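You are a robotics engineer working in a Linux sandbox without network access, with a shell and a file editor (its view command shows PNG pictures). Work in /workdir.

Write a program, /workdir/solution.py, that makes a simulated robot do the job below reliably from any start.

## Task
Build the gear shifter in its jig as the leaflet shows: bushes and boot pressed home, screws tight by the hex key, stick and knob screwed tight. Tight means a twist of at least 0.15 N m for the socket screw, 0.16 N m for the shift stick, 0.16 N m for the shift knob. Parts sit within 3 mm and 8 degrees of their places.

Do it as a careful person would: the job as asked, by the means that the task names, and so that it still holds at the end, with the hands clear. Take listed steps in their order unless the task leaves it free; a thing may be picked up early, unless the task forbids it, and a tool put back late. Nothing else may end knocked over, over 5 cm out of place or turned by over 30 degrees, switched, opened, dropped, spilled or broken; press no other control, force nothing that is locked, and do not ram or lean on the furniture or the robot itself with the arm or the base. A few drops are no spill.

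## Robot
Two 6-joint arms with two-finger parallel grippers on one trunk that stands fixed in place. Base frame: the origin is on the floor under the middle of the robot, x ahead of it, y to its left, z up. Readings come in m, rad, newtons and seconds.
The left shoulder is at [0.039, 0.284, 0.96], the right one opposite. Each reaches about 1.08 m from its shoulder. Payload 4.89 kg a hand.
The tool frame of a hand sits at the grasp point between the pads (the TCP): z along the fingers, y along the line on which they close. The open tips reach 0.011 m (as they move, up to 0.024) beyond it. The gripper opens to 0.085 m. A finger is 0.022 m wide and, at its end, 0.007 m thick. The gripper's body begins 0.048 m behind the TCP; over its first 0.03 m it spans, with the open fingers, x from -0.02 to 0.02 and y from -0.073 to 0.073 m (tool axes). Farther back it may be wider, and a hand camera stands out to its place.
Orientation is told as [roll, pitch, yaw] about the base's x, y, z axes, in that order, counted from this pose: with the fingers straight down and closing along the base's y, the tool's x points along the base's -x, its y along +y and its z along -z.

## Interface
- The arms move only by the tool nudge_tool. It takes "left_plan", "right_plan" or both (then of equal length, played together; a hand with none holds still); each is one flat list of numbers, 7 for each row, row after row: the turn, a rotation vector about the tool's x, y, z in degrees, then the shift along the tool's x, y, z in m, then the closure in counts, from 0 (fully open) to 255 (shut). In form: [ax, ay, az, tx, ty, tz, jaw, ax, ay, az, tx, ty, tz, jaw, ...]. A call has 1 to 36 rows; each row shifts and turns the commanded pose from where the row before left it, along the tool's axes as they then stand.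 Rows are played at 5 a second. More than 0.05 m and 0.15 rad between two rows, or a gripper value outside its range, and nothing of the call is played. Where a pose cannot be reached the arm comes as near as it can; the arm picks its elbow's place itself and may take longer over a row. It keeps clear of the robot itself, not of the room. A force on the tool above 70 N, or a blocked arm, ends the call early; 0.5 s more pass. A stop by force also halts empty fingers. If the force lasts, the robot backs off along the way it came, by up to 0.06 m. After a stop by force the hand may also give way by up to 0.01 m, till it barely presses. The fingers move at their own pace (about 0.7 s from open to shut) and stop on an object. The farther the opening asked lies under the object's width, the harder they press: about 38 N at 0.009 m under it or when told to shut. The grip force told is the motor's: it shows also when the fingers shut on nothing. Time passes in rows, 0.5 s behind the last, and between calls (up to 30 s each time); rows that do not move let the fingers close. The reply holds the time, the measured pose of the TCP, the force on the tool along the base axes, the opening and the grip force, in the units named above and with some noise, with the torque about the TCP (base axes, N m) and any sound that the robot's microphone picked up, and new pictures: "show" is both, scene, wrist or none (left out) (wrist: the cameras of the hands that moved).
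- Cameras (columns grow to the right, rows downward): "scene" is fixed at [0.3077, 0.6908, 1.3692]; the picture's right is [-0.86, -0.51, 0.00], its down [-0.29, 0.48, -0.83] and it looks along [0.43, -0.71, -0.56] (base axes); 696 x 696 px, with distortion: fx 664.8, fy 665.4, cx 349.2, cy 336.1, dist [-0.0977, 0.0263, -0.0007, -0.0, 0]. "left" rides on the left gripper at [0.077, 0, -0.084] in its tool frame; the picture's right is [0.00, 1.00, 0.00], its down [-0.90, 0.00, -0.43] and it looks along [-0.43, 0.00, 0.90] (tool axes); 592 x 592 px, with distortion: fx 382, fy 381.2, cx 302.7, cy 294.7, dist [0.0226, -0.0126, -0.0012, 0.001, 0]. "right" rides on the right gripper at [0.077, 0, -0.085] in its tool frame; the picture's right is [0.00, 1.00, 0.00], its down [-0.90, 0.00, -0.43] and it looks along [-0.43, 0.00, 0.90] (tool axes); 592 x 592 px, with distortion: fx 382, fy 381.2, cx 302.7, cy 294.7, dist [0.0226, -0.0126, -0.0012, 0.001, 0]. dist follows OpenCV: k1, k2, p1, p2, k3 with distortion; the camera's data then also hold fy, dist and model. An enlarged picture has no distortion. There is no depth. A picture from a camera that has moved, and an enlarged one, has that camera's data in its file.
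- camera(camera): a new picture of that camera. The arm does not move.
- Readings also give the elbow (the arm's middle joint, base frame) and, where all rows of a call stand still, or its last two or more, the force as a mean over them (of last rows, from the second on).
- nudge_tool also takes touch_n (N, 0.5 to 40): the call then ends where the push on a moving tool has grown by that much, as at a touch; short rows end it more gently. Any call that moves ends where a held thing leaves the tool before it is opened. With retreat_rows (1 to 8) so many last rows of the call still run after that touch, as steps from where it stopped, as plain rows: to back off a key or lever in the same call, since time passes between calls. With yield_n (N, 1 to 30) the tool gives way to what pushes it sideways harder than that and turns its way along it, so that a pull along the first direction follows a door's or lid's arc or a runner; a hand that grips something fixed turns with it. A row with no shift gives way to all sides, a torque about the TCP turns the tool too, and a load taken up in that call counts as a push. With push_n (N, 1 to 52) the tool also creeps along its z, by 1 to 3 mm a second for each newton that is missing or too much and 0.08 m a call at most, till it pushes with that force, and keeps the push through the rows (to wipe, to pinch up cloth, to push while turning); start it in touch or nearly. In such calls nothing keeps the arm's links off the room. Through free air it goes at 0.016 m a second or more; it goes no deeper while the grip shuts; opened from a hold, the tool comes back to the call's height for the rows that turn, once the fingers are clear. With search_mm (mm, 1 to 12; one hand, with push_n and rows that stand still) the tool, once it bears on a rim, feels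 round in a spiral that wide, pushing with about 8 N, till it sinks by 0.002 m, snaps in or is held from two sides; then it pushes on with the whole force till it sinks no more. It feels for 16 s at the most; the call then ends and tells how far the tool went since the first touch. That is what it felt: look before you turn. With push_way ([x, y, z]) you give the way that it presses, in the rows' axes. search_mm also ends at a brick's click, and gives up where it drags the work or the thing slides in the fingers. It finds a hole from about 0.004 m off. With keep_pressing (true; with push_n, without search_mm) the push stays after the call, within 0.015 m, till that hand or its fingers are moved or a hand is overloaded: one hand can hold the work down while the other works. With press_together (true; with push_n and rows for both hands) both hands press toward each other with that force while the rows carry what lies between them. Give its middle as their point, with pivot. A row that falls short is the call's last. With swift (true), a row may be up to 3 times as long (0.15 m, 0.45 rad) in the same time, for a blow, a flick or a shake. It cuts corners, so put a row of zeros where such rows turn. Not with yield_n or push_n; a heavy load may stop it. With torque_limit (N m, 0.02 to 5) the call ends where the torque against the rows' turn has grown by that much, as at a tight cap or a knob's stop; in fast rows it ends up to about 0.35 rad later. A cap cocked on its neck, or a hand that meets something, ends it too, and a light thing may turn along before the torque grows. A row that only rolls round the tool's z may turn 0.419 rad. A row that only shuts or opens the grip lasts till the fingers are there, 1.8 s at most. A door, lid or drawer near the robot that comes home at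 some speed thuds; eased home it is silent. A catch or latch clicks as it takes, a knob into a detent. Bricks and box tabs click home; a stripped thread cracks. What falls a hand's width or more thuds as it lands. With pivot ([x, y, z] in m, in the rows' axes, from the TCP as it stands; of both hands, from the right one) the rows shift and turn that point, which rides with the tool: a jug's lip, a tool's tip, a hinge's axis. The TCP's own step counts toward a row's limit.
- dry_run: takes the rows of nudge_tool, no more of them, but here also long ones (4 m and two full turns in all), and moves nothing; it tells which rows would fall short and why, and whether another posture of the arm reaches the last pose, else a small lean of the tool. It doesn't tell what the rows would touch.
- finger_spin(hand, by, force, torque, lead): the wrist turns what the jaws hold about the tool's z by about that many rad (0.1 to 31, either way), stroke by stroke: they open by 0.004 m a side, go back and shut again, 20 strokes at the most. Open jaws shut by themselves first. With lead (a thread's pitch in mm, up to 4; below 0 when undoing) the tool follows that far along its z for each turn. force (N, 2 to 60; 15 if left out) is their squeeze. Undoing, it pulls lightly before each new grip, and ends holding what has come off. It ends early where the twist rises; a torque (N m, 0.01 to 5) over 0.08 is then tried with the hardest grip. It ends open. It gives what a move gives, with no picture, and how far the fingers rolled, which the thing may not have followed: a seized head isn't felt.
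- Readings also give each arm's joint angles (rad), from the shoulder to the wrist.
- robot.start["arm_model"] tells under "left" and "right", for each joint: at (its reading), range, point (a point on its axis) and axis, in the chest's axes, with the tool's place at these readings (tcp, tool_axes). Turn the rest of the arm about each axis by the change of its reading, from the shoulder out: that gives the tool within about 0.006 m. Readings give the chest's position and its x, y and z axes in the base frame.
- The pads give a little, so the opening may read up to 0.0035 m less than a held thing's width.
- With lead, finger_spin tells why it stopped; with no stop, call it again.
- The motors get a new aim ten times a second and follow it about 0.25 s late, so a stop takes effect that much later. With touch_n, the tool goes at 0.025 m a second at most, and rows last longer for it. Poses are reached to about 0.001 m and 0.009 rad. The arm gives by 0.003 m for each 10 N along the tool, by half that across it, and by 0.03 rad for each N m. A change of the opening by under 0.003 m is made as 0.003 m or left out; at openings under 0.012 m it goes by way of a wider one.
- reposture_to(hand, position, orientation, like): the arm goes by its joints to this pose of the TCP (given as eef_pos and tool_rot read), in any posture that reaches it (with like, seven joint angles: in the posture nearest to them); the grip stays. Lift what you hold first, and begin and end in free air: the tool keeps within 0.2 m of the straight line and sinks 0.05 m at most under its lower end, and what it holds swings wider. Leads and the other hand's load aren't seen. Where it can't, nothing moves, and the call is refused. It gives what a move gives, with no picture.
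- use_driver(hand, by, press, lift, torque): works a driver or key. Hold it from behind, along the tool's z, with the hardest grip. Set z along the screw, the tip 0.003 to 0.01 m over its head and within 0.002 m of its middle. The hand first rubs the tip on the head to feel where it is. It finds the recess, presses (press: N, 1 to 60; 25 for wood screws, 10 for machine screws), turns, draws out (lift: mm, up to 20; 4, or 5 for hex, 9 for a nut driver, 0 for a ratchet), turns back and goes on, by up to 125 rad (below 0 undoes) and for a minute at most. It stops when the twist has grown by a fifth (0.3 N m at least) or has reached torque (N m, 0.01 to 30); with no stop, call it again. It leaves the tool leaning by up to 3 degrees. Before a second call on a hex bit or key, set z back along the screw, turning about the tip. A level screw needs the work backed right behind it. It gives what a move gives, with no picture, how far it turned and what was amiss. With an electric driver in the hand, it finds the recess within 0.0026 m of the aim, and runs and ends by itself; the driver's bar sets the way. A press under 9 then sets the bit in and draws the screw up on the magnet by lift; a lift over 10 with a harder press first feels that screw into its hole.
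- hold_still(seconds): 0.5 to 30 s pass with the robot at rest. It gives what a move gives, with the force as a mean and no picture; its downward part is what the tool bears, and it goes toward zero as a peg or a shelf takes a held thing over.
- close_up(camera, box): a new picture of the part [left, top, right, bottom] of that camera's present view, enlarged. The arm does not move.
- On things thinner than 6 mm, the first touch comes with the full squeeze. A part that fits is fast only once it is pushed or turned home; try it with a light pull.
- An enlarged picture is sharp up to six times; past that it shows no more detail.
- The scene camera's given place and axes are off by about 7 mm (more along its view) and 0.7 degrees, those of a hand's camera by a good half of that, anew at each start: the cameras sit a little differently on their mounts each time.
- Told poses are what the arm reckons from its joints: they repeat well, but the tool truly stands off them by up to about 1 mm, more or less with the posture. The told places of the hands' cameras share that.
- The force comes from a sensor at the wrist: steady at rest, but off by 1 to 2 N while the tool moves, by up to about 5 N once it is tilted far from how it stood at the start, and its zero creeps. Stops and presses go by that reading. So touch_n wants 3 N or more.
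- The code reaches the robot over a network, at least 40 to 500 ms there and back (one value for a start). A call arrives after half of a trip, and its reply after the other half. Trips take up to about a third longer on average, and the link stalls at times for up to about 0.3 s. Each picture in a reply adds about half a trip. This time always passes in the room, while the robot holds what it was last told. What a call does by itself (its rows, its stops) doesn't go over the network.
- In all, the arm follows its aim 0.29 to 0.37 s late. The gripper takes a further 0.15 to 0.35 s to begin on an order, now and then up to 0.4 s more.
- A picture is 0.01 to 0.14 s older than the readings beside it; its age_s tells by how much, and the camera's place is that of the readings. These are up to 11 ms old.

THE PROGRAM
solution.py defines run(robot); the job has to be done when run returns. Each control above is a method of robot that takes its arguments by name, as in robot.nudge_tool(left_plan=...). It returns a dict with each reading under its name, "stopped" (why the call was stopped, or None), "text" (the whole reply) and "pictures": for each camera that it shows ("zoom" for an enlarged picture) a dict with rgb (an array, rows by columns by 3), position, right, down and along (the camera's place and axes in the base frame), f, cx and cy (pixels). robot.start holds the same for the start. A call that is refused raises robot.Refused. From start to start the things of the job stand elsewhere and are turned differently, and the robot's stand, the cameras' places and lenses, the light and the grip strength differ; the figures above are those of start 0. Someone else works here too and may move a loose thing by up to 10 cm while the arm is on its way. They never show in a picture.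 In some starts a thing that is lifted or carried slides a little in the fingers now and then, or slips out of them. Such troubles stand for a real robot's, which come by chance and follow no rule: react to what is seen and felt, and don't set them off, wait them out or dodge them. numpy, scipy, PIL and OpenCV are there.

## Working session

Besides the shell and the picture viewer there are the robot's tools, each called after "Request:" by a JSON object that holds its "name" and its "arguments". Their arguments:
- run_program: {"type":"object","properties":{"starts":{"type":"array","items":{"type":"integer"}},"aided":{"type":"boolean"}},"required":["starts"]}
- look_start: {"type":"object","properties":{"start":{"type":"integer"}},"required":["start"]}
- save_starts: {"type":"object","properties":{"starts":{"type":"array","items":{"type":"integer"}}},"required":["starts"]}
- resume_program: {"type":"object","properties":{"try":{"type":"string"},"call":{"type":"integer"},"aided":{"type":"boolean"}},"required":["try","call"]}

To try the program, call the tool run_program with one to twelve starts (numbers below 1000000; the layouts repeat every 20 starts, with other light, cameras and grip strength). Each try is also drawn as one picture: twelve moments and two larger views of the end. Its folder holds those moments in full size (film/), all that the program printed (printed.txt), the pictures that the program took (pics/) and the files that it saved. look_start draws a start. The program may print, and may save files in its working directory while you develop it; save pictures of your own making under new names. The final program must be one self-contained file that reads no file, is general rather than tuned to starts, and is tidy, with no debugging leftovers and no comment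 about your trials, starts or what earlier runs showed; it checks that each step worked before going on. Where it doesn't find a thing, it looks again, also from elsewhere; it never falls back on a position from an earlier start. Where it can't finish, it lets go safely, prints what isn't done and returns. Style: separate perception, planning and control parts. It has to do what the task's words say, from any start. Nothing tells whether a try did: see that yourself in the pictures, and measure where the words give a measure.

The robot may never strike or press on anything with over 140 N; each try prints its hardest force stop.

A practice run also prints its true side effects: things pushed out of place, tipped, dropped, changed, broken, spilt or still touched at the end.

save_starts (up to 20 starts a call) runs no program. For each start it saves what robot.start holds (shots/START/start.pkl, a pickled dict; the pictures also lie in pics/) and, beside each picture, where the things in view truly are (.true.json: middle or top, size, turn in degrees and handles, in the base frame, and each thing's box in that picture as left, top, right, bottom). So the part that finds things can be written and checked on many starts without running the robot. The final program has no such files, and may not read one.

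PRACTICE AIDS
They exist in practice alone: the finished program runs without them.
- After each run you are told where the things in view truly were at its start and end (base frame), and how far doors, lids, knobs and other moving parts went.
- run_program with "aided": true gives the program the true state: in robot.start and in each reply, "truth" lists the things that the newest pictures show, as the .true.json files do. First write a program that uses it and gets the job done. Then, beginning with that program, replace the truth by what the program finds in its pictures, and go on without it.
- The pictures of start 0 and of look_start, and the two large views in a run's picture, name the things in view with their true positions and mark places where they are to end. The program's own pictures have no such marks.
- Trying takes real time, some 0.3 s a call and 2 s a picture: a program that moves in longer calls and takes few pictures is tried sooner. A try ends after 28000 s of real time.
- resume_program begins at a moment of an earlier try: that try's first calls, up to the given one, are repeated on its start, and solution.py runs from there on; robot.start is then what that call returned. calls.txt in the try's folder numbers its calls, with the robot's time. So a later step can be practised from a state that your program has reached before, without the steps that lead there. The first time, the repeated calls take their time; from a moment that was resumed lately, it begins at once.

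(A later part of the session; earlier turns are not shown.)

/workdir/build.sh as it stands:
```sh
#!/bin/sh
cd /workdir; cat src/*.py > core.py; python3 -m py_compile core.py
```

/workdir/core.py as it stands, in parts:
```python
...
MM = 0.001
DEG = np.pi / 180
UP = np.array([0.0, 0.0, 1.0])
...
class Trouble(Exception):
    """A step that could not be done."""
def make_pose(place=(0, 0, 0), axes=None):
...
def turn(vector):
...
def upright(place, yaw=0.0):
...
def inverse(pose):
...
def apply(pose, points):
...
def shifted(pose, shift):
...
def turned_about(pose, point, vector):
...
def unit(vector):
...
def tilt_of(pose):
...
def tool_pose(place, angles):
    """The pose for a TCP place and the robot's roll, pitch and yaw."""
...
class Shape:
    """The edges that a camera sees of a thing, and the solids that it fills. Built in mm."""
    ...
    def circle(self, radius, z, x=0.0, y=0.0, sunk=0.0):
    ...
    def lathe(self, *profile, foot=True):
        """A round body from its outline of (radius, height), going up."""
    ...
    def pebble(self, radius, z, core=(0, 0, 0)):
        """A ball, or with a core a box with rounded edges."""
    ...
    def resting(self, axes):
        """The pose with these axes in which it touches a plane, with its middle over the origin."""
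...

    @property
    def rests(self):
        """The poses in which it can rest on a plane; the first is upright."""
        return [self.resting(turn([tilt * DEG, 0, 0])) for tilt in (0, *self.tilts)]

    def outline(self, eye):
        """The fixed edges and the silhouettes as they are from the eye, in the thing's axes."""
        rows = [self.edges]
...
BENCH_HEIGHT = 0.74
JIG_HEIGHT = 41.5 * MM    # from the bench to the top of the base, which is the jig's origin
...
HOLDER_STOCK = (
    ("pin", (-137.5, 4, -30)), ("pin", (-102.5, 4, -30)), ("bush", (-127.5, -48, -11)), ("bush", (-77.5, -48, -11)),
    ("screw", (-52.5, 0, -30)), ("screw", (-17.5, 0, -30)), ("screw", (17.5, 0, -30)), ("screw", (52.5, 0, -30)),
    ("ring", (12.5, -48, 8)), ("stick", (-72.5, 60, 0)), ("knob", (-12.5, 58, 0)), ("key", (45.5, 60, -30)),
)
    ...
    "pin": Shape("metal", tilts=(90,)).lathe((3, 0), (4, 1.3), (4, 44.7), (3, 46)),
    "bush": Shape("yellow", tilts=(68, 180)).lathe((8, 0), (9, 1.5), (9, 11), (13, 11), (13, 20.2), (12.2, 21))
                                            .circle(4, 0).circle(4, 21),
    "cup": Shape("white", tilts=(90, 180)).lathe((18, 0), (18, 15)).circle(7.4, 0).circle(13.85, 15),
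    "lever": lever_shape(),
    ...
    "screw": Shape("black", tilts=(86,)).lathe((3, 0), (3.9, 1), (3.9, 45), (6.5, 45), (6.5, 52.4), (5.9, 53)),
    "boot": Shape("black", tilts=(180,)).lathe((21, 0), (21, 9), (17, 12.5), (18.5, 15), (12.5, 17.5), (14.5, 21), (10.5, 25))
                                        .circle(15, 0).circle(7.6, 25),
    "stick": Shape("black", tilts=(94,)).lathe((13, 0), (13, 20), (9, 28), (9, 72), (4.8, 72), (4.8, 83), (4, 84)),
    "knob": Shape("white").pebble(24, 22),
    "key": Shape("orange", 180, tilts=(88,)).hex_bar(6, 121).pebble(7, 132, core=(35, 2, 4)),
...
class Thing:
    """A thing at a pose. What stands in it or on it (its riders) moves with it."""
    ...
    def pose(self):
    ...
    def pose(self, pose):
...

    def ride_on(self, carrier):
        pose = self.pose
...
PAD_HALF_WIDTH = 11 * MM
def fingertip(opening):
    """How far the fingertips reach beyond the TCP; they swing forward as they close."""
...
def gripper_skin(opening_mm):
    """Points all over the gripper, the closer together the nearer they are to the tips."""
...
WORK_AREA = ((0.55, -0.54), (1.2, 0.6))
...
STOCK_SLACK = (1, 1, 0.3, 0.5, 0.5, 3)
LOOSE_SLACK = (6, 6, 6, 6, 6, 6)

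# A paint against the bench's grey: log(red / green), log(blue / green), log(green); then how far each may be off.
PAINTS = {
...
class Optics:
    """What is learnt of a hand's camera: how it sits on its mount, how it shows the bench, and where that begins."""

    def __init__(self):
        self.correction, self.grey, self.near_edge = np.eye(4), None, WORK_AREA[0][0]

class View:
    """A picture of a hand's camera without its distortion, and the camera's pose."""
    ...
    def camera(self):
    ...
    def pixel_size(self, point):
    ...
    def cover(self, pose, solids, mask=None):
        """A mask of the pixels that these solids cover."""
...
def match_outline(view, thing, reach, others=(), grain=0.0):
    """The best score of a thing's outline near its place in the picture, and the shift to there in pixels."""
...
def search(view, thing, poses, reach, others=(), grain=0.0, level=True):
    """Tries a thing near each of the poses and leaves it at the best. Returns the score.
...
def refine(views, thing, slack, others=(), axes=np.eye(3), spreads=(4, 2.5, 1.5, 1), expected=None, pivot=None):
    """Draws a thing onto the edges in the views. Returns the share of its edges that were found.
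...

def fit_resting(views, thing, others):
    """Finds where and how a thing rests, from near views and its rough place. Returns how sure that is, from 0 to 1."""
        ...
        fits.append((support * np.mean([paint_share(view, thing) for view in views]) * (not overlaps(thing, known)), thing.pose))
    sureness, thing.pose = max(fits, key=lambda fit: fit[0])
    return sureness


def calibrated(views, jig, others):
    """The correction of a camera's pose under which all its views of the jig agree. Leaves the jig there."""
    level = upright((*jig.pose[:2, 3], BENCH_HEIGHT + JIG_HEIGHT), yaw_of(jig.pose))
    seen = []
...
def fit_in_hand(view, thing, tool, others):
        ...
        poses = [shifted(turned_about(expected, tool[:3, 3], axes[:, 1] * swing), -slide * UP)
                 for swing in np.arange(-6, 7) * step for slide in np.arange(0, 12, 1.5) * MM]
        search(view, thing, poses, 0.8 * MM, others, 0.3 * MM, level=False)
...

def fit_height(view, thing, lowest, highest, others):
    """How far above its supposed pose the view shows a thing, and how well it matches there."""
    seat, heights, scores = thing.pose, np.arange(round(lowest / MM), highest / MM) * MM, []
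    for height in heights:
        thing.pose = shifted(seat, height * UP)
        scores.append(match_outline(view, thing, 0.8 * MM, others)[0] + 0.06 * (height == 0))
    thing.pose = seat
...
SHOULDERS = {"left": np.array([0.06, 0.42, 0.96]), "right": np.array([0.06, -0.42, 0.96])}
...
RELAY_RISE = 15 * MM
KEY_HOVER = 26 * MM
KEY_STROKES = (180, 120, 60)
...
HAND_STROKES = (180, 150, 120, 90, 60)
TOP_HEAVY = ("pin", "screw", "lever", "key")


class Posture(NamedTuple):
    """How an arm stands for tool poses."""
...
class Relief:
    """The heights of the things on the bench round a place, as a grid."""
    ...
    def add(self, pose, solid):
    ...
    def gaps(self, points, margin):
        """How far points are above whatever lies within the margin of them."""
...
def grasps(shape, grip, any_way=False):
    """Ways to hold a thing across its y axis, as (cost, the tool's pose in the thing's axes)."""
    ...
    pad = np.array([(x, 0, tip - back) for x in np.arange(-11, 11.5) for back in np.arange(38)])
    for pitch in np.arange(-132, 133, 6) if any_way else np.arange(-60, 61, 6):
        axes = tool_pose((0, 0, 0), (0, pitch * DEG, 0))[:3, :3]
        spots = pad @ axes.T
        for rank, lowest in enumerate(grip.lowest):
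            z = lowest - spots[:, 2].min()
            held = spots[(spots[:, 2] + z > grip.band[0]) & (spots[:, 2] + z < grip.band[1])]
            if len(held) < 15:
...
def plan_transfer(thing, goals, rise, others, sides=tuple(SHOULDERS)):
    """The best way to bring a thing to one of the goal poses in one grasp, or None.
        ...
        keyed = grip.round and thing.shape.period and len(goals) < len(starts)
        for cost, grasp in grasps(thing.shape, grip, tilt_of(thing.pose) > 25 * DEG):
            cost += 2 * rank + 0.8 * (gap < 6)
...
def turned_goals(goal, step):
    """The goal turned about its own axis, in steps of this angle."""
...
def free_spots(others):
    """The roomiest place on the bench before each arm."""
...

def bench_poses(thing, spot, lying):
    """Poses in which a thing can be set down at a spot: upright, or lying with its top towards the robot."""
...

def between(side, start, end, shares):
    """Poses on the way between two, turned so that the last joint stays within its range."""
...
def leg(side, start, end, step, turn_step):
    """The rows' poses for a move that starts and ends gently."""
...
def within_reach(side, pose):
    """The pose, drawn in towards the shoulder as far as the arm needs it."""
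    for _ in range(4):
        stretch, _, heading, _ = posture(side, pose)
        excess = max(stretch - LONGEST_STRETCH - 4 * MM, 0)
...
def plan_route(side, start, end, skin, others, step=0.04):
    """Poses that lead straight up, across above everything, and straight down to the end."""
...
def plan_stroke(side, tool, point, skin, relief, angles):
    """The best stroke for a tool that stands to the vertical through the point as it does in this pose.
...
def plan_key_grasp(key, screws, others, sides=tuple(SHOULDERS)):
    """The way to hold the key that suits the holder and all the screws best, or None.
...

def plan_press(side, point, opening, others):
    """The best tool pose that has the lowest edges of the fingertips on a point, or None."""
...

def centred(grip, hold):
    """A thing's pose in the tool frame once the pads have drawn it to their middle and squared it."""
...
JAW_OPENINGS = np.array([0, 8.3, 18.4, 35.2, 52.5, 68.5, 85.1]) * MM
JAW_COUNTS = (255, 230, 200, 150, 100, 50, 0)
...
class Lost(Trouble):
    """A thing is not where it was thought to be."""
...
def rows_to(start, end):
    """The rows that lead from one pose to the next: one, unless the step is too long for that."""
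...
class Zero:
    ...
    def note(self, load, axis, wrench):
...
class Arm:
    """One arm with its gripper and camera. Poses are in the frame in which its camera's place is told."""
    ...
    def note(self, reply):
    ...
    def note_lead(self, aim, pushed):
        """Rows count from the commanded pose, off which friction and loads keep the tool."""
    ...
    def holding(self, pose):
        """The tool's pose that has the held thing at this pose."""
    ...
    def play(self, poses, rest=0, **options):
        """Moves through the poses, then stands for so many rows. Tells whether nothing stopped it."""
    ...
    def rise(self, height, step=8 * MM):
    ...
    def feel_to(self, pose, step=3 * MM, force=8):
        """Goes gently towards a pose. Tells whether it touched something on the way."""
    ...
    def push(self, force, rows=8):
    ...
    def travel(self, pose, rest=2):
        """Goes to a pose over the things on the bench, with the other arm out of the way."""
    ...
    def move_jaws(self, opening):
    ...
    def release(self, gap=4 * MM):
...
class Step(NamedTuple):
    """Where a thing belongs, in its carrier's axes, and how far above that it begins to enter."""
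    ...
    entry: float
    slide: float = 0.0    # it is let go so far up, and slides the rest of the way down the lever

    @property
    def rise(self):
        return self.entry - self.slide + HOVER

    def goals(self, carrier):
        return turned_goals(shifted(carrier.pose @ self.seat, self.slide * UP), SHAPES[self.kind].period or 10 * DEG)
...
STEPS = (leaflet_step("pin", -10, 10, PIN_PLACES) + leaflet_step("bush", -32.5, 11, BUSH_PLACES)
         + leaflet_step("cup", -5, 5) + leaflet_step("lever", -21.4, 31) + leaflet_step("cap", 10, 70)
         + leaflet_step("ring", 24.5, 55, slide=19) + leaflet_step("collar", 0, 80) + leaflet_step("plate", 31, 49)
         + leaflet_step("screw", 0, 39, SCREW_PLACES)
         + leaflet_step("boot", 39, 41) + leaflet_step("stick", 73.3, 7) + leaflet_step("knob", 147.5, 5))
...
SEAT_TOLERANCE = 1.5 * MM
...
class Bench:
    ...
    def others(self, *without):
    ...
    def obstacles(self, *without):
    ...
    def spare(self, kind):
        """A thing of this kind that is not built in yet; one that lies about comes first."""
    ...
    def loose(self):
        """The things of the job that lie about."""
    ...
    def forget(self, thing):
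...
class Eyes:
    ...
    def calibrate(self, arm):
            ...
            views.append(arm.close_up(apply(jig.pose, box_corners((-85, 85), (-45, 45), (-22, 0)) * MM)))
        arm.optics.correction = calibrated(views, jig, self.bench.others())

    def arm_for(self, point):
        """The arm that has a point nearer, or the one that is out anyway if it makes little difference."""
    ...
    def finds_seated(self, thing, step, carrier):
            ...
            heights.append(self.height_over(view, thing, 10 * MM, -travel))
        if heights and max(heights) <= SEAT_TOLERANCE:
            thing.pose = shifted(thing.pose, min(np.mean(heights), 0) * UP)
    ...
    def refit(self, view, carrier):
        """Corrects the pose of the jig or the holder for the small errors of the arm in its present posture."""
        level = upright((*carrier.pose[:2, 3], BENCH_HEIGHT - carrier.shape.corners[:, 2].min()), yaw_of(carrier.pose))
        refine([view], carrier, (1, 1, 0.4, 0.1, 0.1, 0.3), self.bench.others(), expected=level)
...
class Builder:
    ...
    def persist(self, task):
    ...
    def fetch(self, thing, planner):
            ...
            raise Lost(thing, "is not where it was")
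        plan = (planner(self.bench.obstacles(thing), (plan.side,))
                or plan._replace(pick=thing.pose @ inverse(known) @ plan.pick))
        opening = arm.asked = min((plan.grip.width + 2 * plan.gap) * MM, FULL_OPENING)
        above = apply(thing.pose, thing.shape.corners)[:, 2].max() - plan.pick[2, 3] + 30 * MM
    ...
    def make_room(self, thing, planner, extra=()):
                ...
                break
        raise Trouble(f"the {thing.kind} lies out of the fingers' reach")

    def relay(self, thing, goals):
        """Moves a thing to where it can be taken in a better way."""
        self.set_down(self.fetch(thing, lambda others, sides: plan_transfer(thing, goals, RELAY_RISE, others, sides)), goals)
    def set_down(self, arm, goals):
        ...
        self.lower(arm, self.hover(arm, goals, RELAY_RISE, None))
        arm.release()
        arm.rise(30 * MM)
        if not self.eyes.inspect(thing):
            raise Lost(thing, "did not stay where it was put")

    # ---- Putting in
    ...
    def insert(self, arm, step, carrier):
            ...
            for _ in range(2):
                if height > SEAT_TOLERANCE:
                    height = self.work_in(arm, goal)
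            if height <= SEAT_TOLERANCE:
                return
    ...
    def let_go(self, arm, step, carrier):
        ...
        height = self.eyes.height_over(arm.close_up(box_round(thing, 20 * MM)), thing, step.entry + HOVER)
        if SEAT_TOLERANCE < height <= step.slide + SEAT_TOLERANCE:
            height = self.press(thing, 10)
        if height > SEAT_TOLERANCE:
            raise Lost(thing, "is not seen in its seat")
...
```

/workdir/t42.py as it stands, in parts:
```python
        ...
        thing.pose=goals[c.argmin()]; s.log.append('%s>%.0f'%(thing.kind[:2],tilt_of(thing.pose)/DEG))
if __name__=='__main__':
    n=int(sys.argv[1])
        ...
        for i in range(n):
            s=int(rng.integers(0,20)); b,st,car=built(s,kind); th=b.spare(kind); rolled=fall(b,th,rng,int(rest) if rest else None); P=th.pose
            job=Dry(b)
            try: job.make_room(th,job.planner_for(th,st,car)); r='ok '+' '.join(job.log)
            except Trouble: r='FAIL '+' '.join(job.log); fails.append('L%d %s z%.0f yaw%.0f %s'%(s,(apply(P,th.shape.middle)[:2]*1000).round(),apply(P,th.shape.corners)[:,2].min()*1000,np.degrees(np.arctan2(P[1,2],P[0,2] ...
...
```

```bash
cd /workdir; cp -r src src_bak_ctx8; cat > /tmp/e1.py <<'EOF'
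from ed import *
# shapes
sub(S,'''Shape("black", tilts=(180,)).lathe((21, 0), (21, 9), (17, 12.5), (18.5, 15), (12.5, 17.5), (14.5, 21), (10.5, 25))
                                        .circle(15, 0).circle(7.6, 25),''','''Shape("black", tilts=(118, 180)).circle(15, 0).circle(7.6, 25)
            .lathe((21, 0), (21, 9), (17, 12.5), (18.5, 15), (12.5, 17.5), (14.5, 21), (10.5, 25)),''')
sub(S,'"knob": Shape("white").pebble(24, 22),','"knob": Shape("white", tilts=(90,)).pebble(24, 22),')
sub(S,'''    def ride_on(self, carrier):''','''    @property
    def fallen(self):
        return tilt_of(self.pose) > 25 * DEG

    def ride_on(self, carrier):''')
sub(S,'''    @property
    def rests(self):''','''    @property
    def lying_tilt(self):
        """The tilt in degrees at which it lies on its side, or None."""
        return next((tilt for tilt in self.tilts if tilt < 180), None)

    @property
    def rests(self):''')
# perception
sub(P,'''        self.correction, self.grey, self.near_edge = np.eye(4), None, WORK_AREA[0][0]''','''        self.correction, self.grey, self.near_edge, self.jig_pose = np.eye(4), None, WORK_AREA[0][0], None''')
sub(P,'''"""What is learnt of a hand's camera: how it sits on its mount, how it shows the bench, and where that begins."""''','''"""What is learnt of a hand's camera: how it sits on its mount, and how it shows the bench and the jig."""''')
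sub(P,'''    sureness, thing.pose = max(fits, key=lambda fit: fit[0])
    return sureness
''','''    sureness, thing.pose = max(fits, key=lambda fit: fit[0])
    if thing.kind == "knob":
        fit_knob_axis(views, thing)
    if thing.kind == "pin" and thing.fallen and thing.pose[0, 2] > 0:    # its ends are alike; the near one is the handier top
        thing.pose = turned_about(thing.pose, thing.middle, np.pi * thing.pose[:3, 0])
    return sureness
''')
sub(P,'''for swing in np.arange(-6, 7) * step for slide''','''for swing in np.arange(-6, 7) * step * (thing.kind != "knob") for slide''')
sub(P,'''def fit_height(view, thing, lowest, highest, others):
    """How far above its supposed pose the view shows a thing, and how well it matches there."""
    seat, heights, scores = thing.pose, np.arange(round(lowest / MM), highest / MM) * MM, []
''','''def fit_knob_axis(views, knob):
    """Turns the knob about its middle: the fine lines of its pattern are at its top, the blot of its hole at its foot."""
    (radius, centre, _), = knob.shape.pebbles
    middle, votes = apply(knob.pose, centre), -MM * UP
    for view in views:
        pixel, grey = view.pixel_size(middle), view.rgb[..., 1].astype(np.float32)
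        rows, columns = np.nonzero(view.cover(knob.pose, knob.shape.solids))
        rays, eye = unit(view.rays(np.column_stack([columns, rows]))), (view.camera[:3, 3] - middle) / radius
        facing = np.sqrt(np.maximum((rays @ eye) ** 2 + 1 - eye @ eye, 0))
        normals = eye - rays * (rays @ eye + facing)[:, None]
        fine, coarse = (cv2.morphologyEx(grey, cv2.MORPH_CLOSE, np.ones((int(size / pixel) | 1,) * 2)) for size in (3 * MM, 14 * MM))
        marks = 3.0 * ((grey < 0.7 * fine) & (fine > 0.85 * coarse)) - (fine < 0.65 * coarse)
        votes = votes + (marks[rows, columns] * (facing > 0.3) / np.maximum(facing, 0.3)) @ normals * (pixel / radius) ** 2
    axes = Rotation.align_vectors([unit(votes)], [UP])[0].as_matrix()
    knob.pose = make_pose(middle - axes @ centre, axes)


def fit_height(view, thing, lowest, highest, others):
    """How far above its supposed pose the view shows a thing, and how well it matches there."""
    seat, heights, scores = thing.pose, np.arange(round(lowest / MM), highest / MM) * MM, []
    leeway = 0.8 * MM + LEVER_PLAY * max(thing.middle[2] - BENCH_HEIGHT - 2 * JIG_HEIGHT, 0)
''')
sub(P,'match_outline(view, thing, 0.8 * MM, others)[0] + 0.06','match_outline(view, thing, leeway, others)[0] + 0.06')
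sub(P,'''LOOSE_SLACK = (6, 6, 6, 6, 6, 6)
''','''LOOSE_SLACK = (6, 6, 6, 6, 6, 6)
LEVER_PLAY = 0.9 * DEG
''')
# planning
sub(L,'''TOP_HEAVY = ("pin", "screw", "lever", "key")
''','''TOP_HEAVY = ("pin", "screw", "lever", "key")
SQUAT = ("cup", "cap", "boot")
RIGHTING_TILT = 35    # in degrees; from here a squat thing falls back on its foot
''')
sub(L,'''    for pitch in np.arange(-132, 133, 6) if any_way else np.arange(-60, 61, 6):
        axes = tool_pose((0, 0, 0), (0, pitch * DEG, 0))[:3, :3]
        spots = pad @ axes.T
        for rank, lowest in enumerate(grip.lowest):
            z = lowest - spots[:, 2].min()
''','''    for pitch in np.arange(-180, 180, 6) if any_way else np.arange(-60, 61, 6):
        axes = tool_pose((0, 0, 0), (0, pitch * DEG, 0))[:3, :3]
        spots = pad @ axes.T
        levels = [lowest - spots[:, 2].min() for lowest in grip.lowest]
        if abs(pitch) > 90:
            levels = [shape.height / MM - short - spots[:, 2].max() for short in (2, 5)] + levels * (abs(pitch) <= 132)
        for rank, z in enumerate(levels):
''')
sub(L,'grasps(thing.shape, grip, tilt_of(thing.pose) > 25 * DEG)','grasps(thing.shape, grip, thing.fallen)')
span(L,'def bench_poses(thing, spot, lying):','def between(side','''def bench_poses(thing, spot, tilt):
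    """Poses in which a thing can be set down at a spot at this tilt in degrees; if it lies, its top is towards the robot."""
    if not tilt:
        return turned_goals(upright(spot), 10 * DEG)
    rolls = turned_goals(thing.shape.resting(turn([tilt * DEG, 0, 0])), np.pi if thing.kind == "key" else 15 * DEG)
    return np.vstack([upright(spot, yaw * DEG) @ rolls for yaw in ((0, 90, 180) if tilt == RIGHTING_TILT else (-120, -90, -60))])


def plan_relay(thing, others):
    """Poses on a free spot in which a thing can be set down, to be taken from there in a better way; or None."""
    tilts = [0]
    if thing.fallen:
        tilts = [0] * (thing.kind not in TOP_HEAVY) + [RIGHTING_TILT] * (thing.kind in SQUAT) + [thing.shape.lying_tilt]
    for tilt in (tilt for tilt in tilts if tilt is not None):
        choices = [bench_poses(thing, spot, tilt) for spot in free_spots(others)]
        plans = [(plan_transfer(thing, goals, RELAY_RISE, others), goals) for goals in choices]
        if any(plan for plan, _ in plans):
            return min(plans, key=lambda entry: entry[0].cost if entry[0] else np.inf)[1]
    return None


def plan_set_down(side, thing, hold, grip, others):
    """The poses on a free spot that suit a held thing best."""
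    def cost(goals):
        return Relief(others, goals[0][:3, 3]).costs(side, goals @ inverse(hold), grip.skin(3.5), RELAY_RISE).min()

    tilts = {0, thing.shape.lying_tilt or 0}
    return min((bench_poses(thing, spot, tilt) for tilt in tilts for spot in free_spots(others)), key=cost)


''')
span(L,'def plan_press(side, point, opening, others):','def centred(','''def press_poses(point, opening):
    """Tool poses that have the lowest edges of the fingertips on a point."""
    poses = np.array([tool_pose((0, 0, 0), (0, pitch * DEG, yaw * DEG))
                      for pitch in range(-42, 43, 6) for yaw in range(0, 360, 15)])
    edges = np.outer(np.sign(-poses[:, 2, 0].round(6)), (PAD_HALF_WIDTH, 0, 0)) + fingertip(opening) * UP
    poses[:, :3, 3] = point - np.einsum("nij,nj->ni", poses[:, :3, :3], edges)
    return poses


def plan_press(side, point, opening, others):
    """The best tool pose in which to press on a point, or None."""
    poses = press_poses(point, opening)
    costs = Relief(others, point).costs(side, poses, gripper_skin(round(opening / MM)), 30 * MM)
    return poses[costs.argmin()] if np.isfinite(costs.min()) else None


class Drag(NamedTuple):
    """A way to draw a thing along under the shut fingertips: the hand, its pose on the thing, and the shift."""
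    cost: float
    side: str
    start: np.ndarray
    way: np.ndarray


def plan_drag(thing, others):
    """The best way to draw a hemmed-in thing into the open, or None. One that would roll is drawn along its axis."""
    relief, skin, best = Relief(others, thing.middle, 0.45), gripper_skin(0), None
    poses = press_poses(thing.middle - Relief([thing], thing.middle).gaps(thing.middle, MM) * UP, 0.0)
    body = apply(thing.pose, np.vstack([thing.shape.corners, thing.shape.edges[:, :3]]))
    rolls = abs(thing.pose[2, 2]) < 0.7
    heading = np.arctan2(thing.pose[1, 2], thing.pose[0, 2])
    angles = heading + (np.add.outer((0, 180), (-20, 0, 20)).ravel() if rolls else np.arange(0, 360, 30)) * DEG
    for side, angle in itertools.product(SHOULDERS, angles):
        costs, step = relief.costs(side, poses, skin, 30 * MM), upright((0, 0, 0), angle)[:3, 0] * 10 * MM
        starts, costs = poses[costs.argsort()[:30]], np.sort(costs)[:30]
        for count in range(1, 16):
            there = relief.costs(side, make_pose(count * step) @ starts, skin, 30 * MM)
            costs = np.maximum(costs, there)
            if np.isinf(costs.min()) or np.mean(relief.gaps(body + count * step, MM) < -1.5 * MM) > 0.15:
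                break
            cramped = sum(relief.gaps(body + count * step, room * MM).min() < -2 * MM for room in (8, 16, 24, 32))
            totals = 0.3 * costs + there + 3 * cramped + 0.25 * count
            if count >= 3 and totals.min() < (best.cost if best else np.inf):
                best = Drag(totals.min(), side, starts[totals.argmin()], count * step)
    return best


''')
# job
sub(J,'''    slide: float = 0.0    # it is let go so far up, and slides the rest of the way down the lever
''','''    slide: float = 0.0    # it is let go so far up, and slides the rest of the way down the lever

    @property
    def tolerance(self):
        """How far above its seat it may seem to be when it is in."""
        return 2 * SEAT_TOLERANCE if self.kind in ("boot", "knob") else SEAT_TOLERANCE
''')
sub(J,'''        arm.optics.correction = calibrated(views, jig, self.bench.others())
''','''        arm.optics.correction = calibrated(views, jig, self.bench.others())
        arm.optics.jig_pose = jig.pose
''')
sub(J,'''        level = upright((*carrier.pose[:2, 3], BENCH''','''        if carrier is self.bench.jig:
            carrier.pose = view.optics.jig_pose
        level = upright((*carrier.pose[:2, 3], BENCH''')
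sub(J,'''        if heights and max(heights) <= SEAT_TOLERANCE:''','''        if heights and max(heights) <= step.tolerance:''')
sub(J,'''        plan = (planner(self.bench.obstacles(thing), (plan.side,))
                or plan._replace(pick=thing.pose @ inverse(known) @ plan.pick))
''','''        pick = thing.pose @ inverse(known) @ plan.pick
        moved = np.linalg.norm(pick[:3, 3] - plan.pick[:3, 3]) > 3 * MM or np.abs(pick - plan.pick).max() > 3 * DEG
        plan = moved and planner(self.bench.obstacles(thing), (plan.side,)) or plan._replace(pick=pick)
''')
sub(J,'''        for _ in range(4):
            if planner(bench.obstacles(thing)''','''        for _ in range(6):
            if planner(bench.obstacles(thing)''')
sub(J,'''            else:
                break
        raise Trouble(f"the {thing.kind} lies out of the fingers' reach")
''','''            else:
                self.drag(thing)
        raise Trouble(f"the {thing.kind} can't be laid so that it can be taken")

    def drag(self, thing):
        """Draws a thing into the open under the fingertips, and looks how it then rests."""
        plan = thing.carrier is None and plan_drag(thing, self.bench.obstacles(thing))
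        if not plan:
            raise Trouble(f"the {thing.kind} lies out of the fingers' reach")
        arm = self.arms[plan.side]
        arm.move_jaws(0)
        arm.travel(within_reach(arm.side, shifted(plan.start, 24 * MM * UP)))
        arm.feel_to(shifted(plan.start, -6 * MM * UP), force=4)
        arm.push(4, 4)
        arm.play(leg(arm.side, arm.aim, shifted(arm.aim, plan.way), 5 * MM, 0.1), touch_n=12.0)
        thing.pose = shifted(thing.pose, (arm.pose - plan.start)[:3, 3] * (1, 1, 0))
        self.leave_lying(arm, thing)

    def leave_lying(self, arm, thing):
        """Takes the hand off a thing, and looks how that rests."""
        arm.rise(30 * MM)
        if not self.eyes.inspect(thing):
            raise Lost(thing, "did not stay where it was put")
''')
sub(J,'''        arm.release()
        arm.rise(30 * MM)
        if not self.eyes.inspect(thing):
            raise Lost(thing, "did not stay where it was put")
''','''        arm.release()
        self.leave_lying(arm, thing)
''')
sub(J,'''                if height > SEAT_TOLERANCE:
                    height = self.work_in(arm, goal)
            if height <= SEAT_TOLERANCE:''','''                if height > step.tolerance:
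                    height = self.work_in(arm, goal)
            if height <= step.tolerance:''')
sub(J,'''        if SEAT_TOLERANCE < height <= step.slide + SEAT_TOLERANCE:
            height = self.press(thing, 10)
        if height > SEAT_TOLERANCE:''','''        if step.tolerance < height <= step.slide + step.tolerance:
            height = self.press(thing, 10)
        if height > step.tolerance:''')
EOF
python /tmp/e1.py && ./build.sh && python - <<'EOF'
import re
s=open('/workdir/t42.py').read()
s=s.replace("if __name__","""    def drag(s,thing):
        p=plan_drag(thing,s.bench.obstacles(thing))
        if not p: raise Trouble('x')
        thing.pose=shifted(thing.pose,p.way); rel=Relief(s.bench.obstacles(thing),thing.middle)
        g=np.percentile(rel.gaps(apply(thing.pose,surface(thing.shape)),rel.cell),3)
        if g>4*MM: thing.pose=shifted(thing.pose,-rel.gaps(apply(thing.pose,surface(thing.shape)),rel.cell).min()*UP)
        s.log.append('drag%.0f'%(np.linalg.norm(p.way)*1000))
if __name__""").replace("; P=th.pose\n","; P=th.pose\n            if kind=='pin' and P[0,2]>0: th.pose=turned_about(P,th.middle,np.pi*P[:3,0])\n")
open('/workdir/t42.py','w').write(s)
EOF
(timeout 550 python t42.py 8 bush:2 cup:2 cap:2 boot:1 boot:2 > /tmp/a.txt 2>&1 &) ; timeout 550 python t42.py 20 screw pin lever stick > /tmp/b.txt 2>&1; cat /tmp/a.txt /tmp/b.txt
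```

```text
Traceback (most recent call last):
  File "/workdir/t42.py", line 59, in <module>
    try: job.make_room(th,job.planner_for(th,st,car)); r='ok '+' '.join(job.log)
         ~~~~~~~~~~~~~^^^^^^^^^^^^^^^^^^^^^^^^^^^^^^^
  File "/workdir/core.py", line 2267, in make_room
    if planner(bench.obstacles(thing) + list(extra), tuple(SHOULDERS)):
       ~~~~~~~^^^^^^^^^^^^^^^^^^^^^^^^^^^^^^^^^^^^^^^^^^^^^^^^^^^^^^^^
  File "/workdir/core.py", line 2368, in <lambda>
    return lambda others, sides: plan_transfer(thing, step.goals(carrier), step.rise, others, sides)
                                 ~~~~~~~~~~~~~^^^^^^^^^^^^^^^^^^^^^^^^^^^^^^^^^^^^^^^^^^^^^^^^^^^^^^
  File "/workdir/core.py", line 1265, in plan_transfer
    for cost, grasp in grasps(thing.shape, grip, thing.fallen):
                       ~~~~~~^^^^^^^^^^^^^^^^^^^^^^^^^^^^^^^^^
  File "/workdir/core.py", line 1219, in grasps
    levels = [shape.height / MM - short - spots[:, 2].max() for short in (2, 5)] + levels * (abs(pitch) <= 132)
                                                                                   ~~~~~~~^~~~~~~~~~~~~~~~~~~~~
TypeError: can't multiply sequence by non-int of type 'numpy.bool'
Traceback (most recent call last):
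  File "/workdir/t42.py", line 59, in <module>
    try: job.make_room(th,job.planner_for(th,st,car)); r='ok '+' '.join(job.log)
         ~~~~~~~~~~~~~^^^^^^^^^^^^^^^^^^^^^^^^^^^^^^^
  File "/workdir/core.py", line 2267, in make_room
    if planner(bench.obstacles(thing) + list(extra), tuple(SHOULDERS)):
       ~~~~~~~^^^^^^^^^^^^^^^^^^^^^^^^^^^^^^^^^^^^^^^^^^^^^^^^^^^^^^^^
  File "/workdir/core.py", line 2368, in <lambda>
    return lambda others, sides: plan_transfer(thing, step.goals(carrier), step.rise, others, sides)
                                 ~~~~~~~~~~~~~^^^^^^^^^^^^^^^^^^^^^^^^^^^^^^^^^^^^^^^^^^^^^^^^^^^^^^
  File "/workdir/core.py", line 1265, in plan_transfer
    for cost, grasp in grasps(thing.shape, grip, thing.fallen):
                       ~~~~~~^^^^^^^^^^^^^^^^^^^^^^^^^^^^^^^^^
  File "/workdir/core.py", line 1219, in grasps
    levels = [shape.height / MM - short - spots[:, 2].max() for short in (2, 5)] + levels * (abs(pitch) <= 132)
                                                                                   ~~~~~~~^~~~~~~~~~~~~~~~~~~~~
TypeError: can't multiply sequence by non-int of type 'numpy.bool'
```

```bash
cd /workdir; python - <<'EOF'
from ed import *
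sub(L,'for pitch in np.arange(-180, 180, 6) if any_way else np.arange(-60, 61, 6):','for pitch in range(-180, 180, 6) if any_way else range(-60, 61, 6):')
EOF
./build.sh; (timeout 550 python t42.py 8 bush:2 cup:2 cap:2 boot:1 boot:2 > /tmp/a.txt 2>&1 &) ; timeout 550 python t42.py 20 screw pin lever stick > /tmp/b.txt 2>&1; cat /tmp/a.txt /tmp/b.txt
```

```text
bush 2 46.4s each {'ok drag30 drag30 bu>68': 1, 'ok bu>68': 1, 'FAIL drag100 drag30 drag30 drag30 drag30 drag30': 1, 'FAIL drag30 drag30 drag30 drag40 drag30 drag30': 1, 'FAIL drag30 drag30 drag30 drag30 drag30 drag30': 2, 'FAIL drag80 drag30 drag30 drag30 drag30 drag30': 1, 'FAIL drag30 drag30 drag40 drag30 drag30 drag30': 1}
    L15 [ 723. -119.] z740 yaw24  | L0 [859.  -7.] z760 yaw-113  | L5 [745. -72.] z740 yaw131  | L11 [ 750. -146.] z774 yaw-117  | L11 [ 841. -108.] z740 yaw-69  | L6 [ 768. -160.] z774 yaw83 
cup 2 10.6s each {'ok cu>90': 7, 'FAIL drag30 drag30 drag30 drag30 drag30 drag30': 1}
    L1 [719. -66.] z740 yaw167 
cap 2 8.3s each {'ok ca>90': 8}
    
boot 1 1.0s each {'ok ': 7, 'ok bo>35': 1}
    
screw  6.8s each {'ok sc>86': 7, 'ok ': 11, 'ok drag60': 1, 'FAIL ': 1}
    L18 [963. -34.] z756 yaw49 
pin  11.8s each {'ok pi>90': 4, 'ok ': 11, 'ok drag50': 2, 'ok drag50 pi>90': 1, 'ok drag80': 1, 'FAIL ': 1}
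    L10 [ 943. -244.] z774 yaw-148 wall
lever  5.1s each {'ok ': 14, 'FAIL drag30 drag30 drag30 drag30 drag30 drag30': 1, 'ok le>96': 3, 'ok drag60': 1, 'ok drag110 le>96': 1}
    L10 [1046. -100.] z740 yaw82 wall
stick  3.2s each {'ok st>94': 4, 'ok ': 14, 'ok drag130': 1, 'ok drag30 drag30 drag30 st>94': 1}
    
```

```bash
cd /workdir; python - <<'EOF'
from ed import *
sub(S,'tilts=(68, 180)','tilts=(90, 180)')
EOF
./build.sh; cat /tmp/a.txt | tail -2; cat dv.py | head -40; (timeout 400 python t42.py 8 bush:2 bush:1 knob:1 > /tmp/a.txt 2>&1 &)
```

```text
boot 1 1.0s each {'ok ': 7, 'ok bo>35': 1}
    
"""dev helpers for offline work"""
import json, pickle, glob, os, time
import numpy as np, cv2
from PIL import Image
import core as C
from core import *
def pic(path):
    path=path[:-4] if path.endswith('.png') else path
    d=json.load(open(path+'.json'))
    d={k:(np.array(v) if isinstance(v,list) else v) for k,v in d.items()}
    d['rgb']=np.array(Image.open(path+'.png').convert('RGB'))
    return d
def draw(view,things,others=(),k=1,col=(0,255,0),img=None):
    if img is None: img=cv2.resize(view.rgb,None,fx=k,fy=k,interpolation=cv2.INTER_CUBIC)
    fam=[t for x in things for t in x.family() if t.kind!='leaflet']
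    if fam:
        p,_=visible_edges(view,fam,others)
        for u,v in (view.project(p)+0.5)*k-0.5:
            if 0<=u<img.shape[1]-1 and 0<=v<img.shape[0]-1: img[int(round(v)),int(round(u))]=col
    return img
def sheet(imgs,cols,out='view/a.png'):
    h=max(i.shape[0] for i in imgs); w=max(i.shape[1] for i in imgs)
    rows=(len(imgs)+cols-1)//cols
    S=np.zeros((rows*h,cols*w,3),np.uint8)
    for n,i in enumerate(imgs): S[n//cols*h:n//cols*h+i.shape[0],n%cols*w:n%cols*w+i.shape[1]]=i
    Image.fromarray(S).save(out)
def fmt(pose):
    r=Rotation.from_matrix(pose[:3,:3]).as_euler('xyz',degrees=True)
    return '(%.1f %.1f %.1f | %.1f %.1f %.1f)'%(*(pose[:3,3]*1000),*r)
NAMES={'ball lever':'lever','blue pivot cap':'cap','brass thrust ring':'ring','dowel pin':'pin','dust boot':'boot','red collar':'collar','retainer plate':'plate','shift stick':'stick','socket screw':'screw','white pivot cup':'cup','yellow mount bush':'bush','shift knob':'knob'}
def truth(s):
    seen={}
    for c in ('scene','left','right'):
        for t in json.load(open(f'shots/{s}/pics/000_{c}.true.json'))['things']:
            seen[(t['name'],tuple(t['centre']))]=t
    out={}
    for t in seen.values(): out.setdefault(NAMES.get(t['name'],t['name']),[]).append(t)
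    return out
```

```bash
cd /workdir; cat > t43.py <<'EOF'
from dv import *
import sys
def knob_test(files,centre):
    o=Optics(); vs=[View(pic(f),o) for f in files]
    k=Thing('knob',upright(np.array(centre)*MM-22*MM*UP))
    for v in vs:
        search(v,k,[k.pose],5*MM,level=False); 
    s=refine(vs,k,LOOSE_SLACK)
    for sub in [vs]+[[v] for v in vs]:
        t=Thing('knob',k.pose); fit_knob_axis(sub,t); print('%.2f'%s,(k.middle*1000).round(1),'tilt %.1f'%(tilt_of(t.pose)/DEG),t.pose[:3,2].round(2))
if __name__=='__main__':
    R='runs/020_start33/pics/'
    knob_test([R+'981_zoom',R+'983_zoom'],(829,10,951)); knob_test([R+'958_zoom'],(939.6,-339.4,796))
EOF
python t43.py; sleep 100; cat /tmp/a.txt
```

```text
0.45 [827.8   3.2 953.8] tilt 5.3 [-0.01  0.09  1.  ]
0.45 [827.8   3.2 953.8] tilt 11.4 [0.   0.2  0.98]
0.45 [827.8   3.2 953.8] tilt 1.2 [-0.01 -0.02  1.  ]
0.79 [ 942.3 -340.8  797. ] tilt 4.1 [-0.04  0.06  1.  ]
0.79 [ 942.3 -340.8  797. ] tilt 4.1 [-0.04  0.06  1.  ]
```

```bash
cd /workdir; cat /tmp/a.txt; python - <<'EOF'
import json
d=json.load(open('/workdir/shots/13/pics/000_scene.true.json'))
for t in d['things']:
    if 'lever' in t['name'] or 'key' in t['name']: print(t)
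EOF
cat > droptest.py <<'EOF'
"""dev only: lets things fall on purpose, to practise the recovery"""
import os, re, functools, traceback
import numpy as np
import dev, core as C
from core import *
from dv import NAMES
TODO=[None]; RNG=[None]; SPOT=[None]
def truth_of(kind):
    for t in dev.REC[0].truth or []:
        if NAMES.get(t['name'],t['name'])==kind or (kind=='key' and 'key' in t['name']):
            if SPOT[0] is None or not any(np.linalg.norm(np.array(t['centre'])-o.middle)<0.012 for o in SPOT[0].others() if o.carrier):
                print('    TRUTH',kind,{k:(np.round(np.array(v)*(1000 if k in('centre','size') else 1),1).tolist() if not isinstance(v,(str,dict)) else v) for k,v in t.items() if k not in('name','box','handles')})
def patch():
    go=C.Arm.go_over
    def go_over(s,pose,rest=0):
        if s.load is not None and s.load.kind==TODO[0]:
            TODO[0]=None
            route=plan_route(s.side,s.pose,pose,s.skin(),s.bench.obstacles(s.load),0.03)
            k=int(RNG[0].integers(0,max(1,len(route)-4))); rows=[]; aim=s.aim
            shut=round(np.interp(s.asked,JAW_OPENINGS,JAW_COUNTS)); wide=round(np.interp(s.grip.width*MM+9*MM,JAW_OPENINGS,JAW_COUNTS))
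            for i,p in enumerate(route[:k+4]):
                rows+=[[*r,wide if i>=k else shut] for r in rows_to(aim,p)]; aim=p
            print('DROP',s.load.kind,'row',k,'of',len(route),'at',(apply(route[min(k+2,len(route)-1)]@s.hold,s.load.shape.middle)*1000).round())
            for f in range(0,len(rows),36):
                s.note(s.robot.nudge_tool(**{s.side+'_plan':[float(x) for r in rows[f:f+36] for x in r]}))
            s.note_lead(aim,False)
            s.move_jaws(s.asked)
        return go(s,pose,rest)
    C.Arm.go_over=go_over
    for name in('fit_resting','detect'):
        def w(v,t,*a,_f=getattr(C,name),**k):
            o=_f(v,t,*a,**k); truth_of(t if isinstance(t,str) else t.kind); return o
        setattr(C,name,w)
    def drag(t,o,_f=C.plan_drag):
        p=_f(t,o); print('    plan drag',p and (p.side,(p.way*1000).round())); return p
    C.plan_drag=drag
def attempt(job,name,kind,task,drop=True):
    TODO[0]=kind if drop else None; job.undone=[name]; t0=dev.REC[0].t; b=job.bench
    print('TASK',name)
    try: job.persist(task); print('RESULT',name,'drop' if drop else '','OK %.0fs'%(dev.REC[0].t-t0))
    except C.Trouble:
        print('RESULT',name,'FAILED %.0fs'%(dev.REC[0].t-t0)); b.missing.clear()
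        try: job.free_hands()
        except C.Trouble: b.missing.clear()
        for t in b.loose():
            if t.kind==kind: b.forget(t); b.keep_outs.append(t)
def round_trip(job,kind,first):
    """carries a thing towards the jig, and from where it falls back to the holder"""
    b=job.bench; step=Step(kind,upright(np.array(dict(HOLDER_STOCK)[kind])*MM),14*MM); th=b.spare(kind)
    if TODO[0]:
        st=next(s for s in STEPS if s.kind==('screw' if kind=='key' else kind))
        if kind=='key':
            screws=[Thing('screw',b.jig.pose@s.seat) for s in STEPS if s.kind=='screw']
            arm=job.fetch(th,lambda o,s:plan_key_grasp(th,screws,o,s))
            st=plan_stroke(arm.side,arm.holding(upright(screws[0].top)),screws[0].top,arm.grip.skin(0),Relief(b.obstacles(th),screws[0].top),KEY_STROKES)
            arm.travel(shifted(st.start,KEY_HOVER*UP))
        else: job.hover(job.fetch(th,job.planner_for(th,st,b.jig)),st.goals(b.jig),st.rise,b.jig)
    if kind=='key': return job.stow_key()
    if th.carrier is None:
        pl=job.planner_for(th,step,b.holder); job.make_room(th,pl); arm=job.fetch(th,pl); job.insert(arm,step,b.holder); job.let_go(arm,step,b.holder)
def run(robot,groups,cap=1600):
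    start=int(re.search(r'start(\d+)',os.getcwd()).group(1)); RNG[0]=np.random.default_rng(start+int(re.search(r'(\d+)_start',os.getcwd()).group(1))*100)
    dev.CAP[0]=cap; r=dev.start(robot); patch(); C.ATTEMPTS=4
    job=C.Builder(r); SPOT[0]=job.bench
    try:
        job.undone=['survey']; job.persist(job.eyes.survey)
        count={}
        for word in groups[start].split():
            kind=word.rstrip('!'); drop=word.endswith('!'); n=count[kind]=count.get(kind,-1)+1
            if kind=='prepare': attempt(job,kind,kind,job.prepare,False); continue
            if job.bench.spare(kind) is None: continue
            if kind in('key','stick','knob'): task=functools.partial(round_trip,job,kind,n==0)
            else: task=functools.partial(job.mount,[s for s in STEPS if s.kind==kind][n])
            attempt(job,kind,kind,task,drop)
    except dev.Cap: print('CAP')
    dev.CAP[0]=1e9; job.undone=[]; job.leave()
EOF
cat > solution.py <<'EOF'
import sys; sys.path.insert(0,'/workdir')
import droptest
A='pin! bush! pin! bush! cup! lever! cap! ring! collar! plate!'
A2='prepare cup! lever! cap! ring! collar! plate! boot! screw! screw!'
B='prepare pin pin collar plate screw! screw! screw! screw! boot! key! stick!'
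K='key! stick! knob! key! stick! knob! pin! bush! bush! pin!'
K2='knob! stick! key! knob! stick! key! bush! pin! bush! pin!'
G={2:A,5:A,15:A,6:A2,10:A2,7:B,3:B,18:B,4:K,11:K2,12:K}
def run(robot): droptest.run(robot,G)
EOF
python -c "import droptest"
```

```text
bush 2 14.1s each {'ok bu>90': 6, 'ok drag30 bu>90': 1, 'FAIL drag30 drag30 drag40 drag30 drag30 drag30': 1}
    L6 [ 768. -160.] z774 yaw83 
bush 1 2.2s each {'ok bu>90': 2, 'ok ': 5, 'ok bu>0': 1}
    
knob 1 3.1s each {'ok drag30 kn>90': 1, 'ok drag70': 1, 'ok ': 6}
    
{'name': 'ball lever', 'centre': [0.899, 0.092, 0.756], 'size': [0.026, 0.026, 0.101], 'yaw': -133.0, 'tilt': 104, 'foot_top_z': [0.727, 0.786], 'box': [285, 413, 306, 454]}
```

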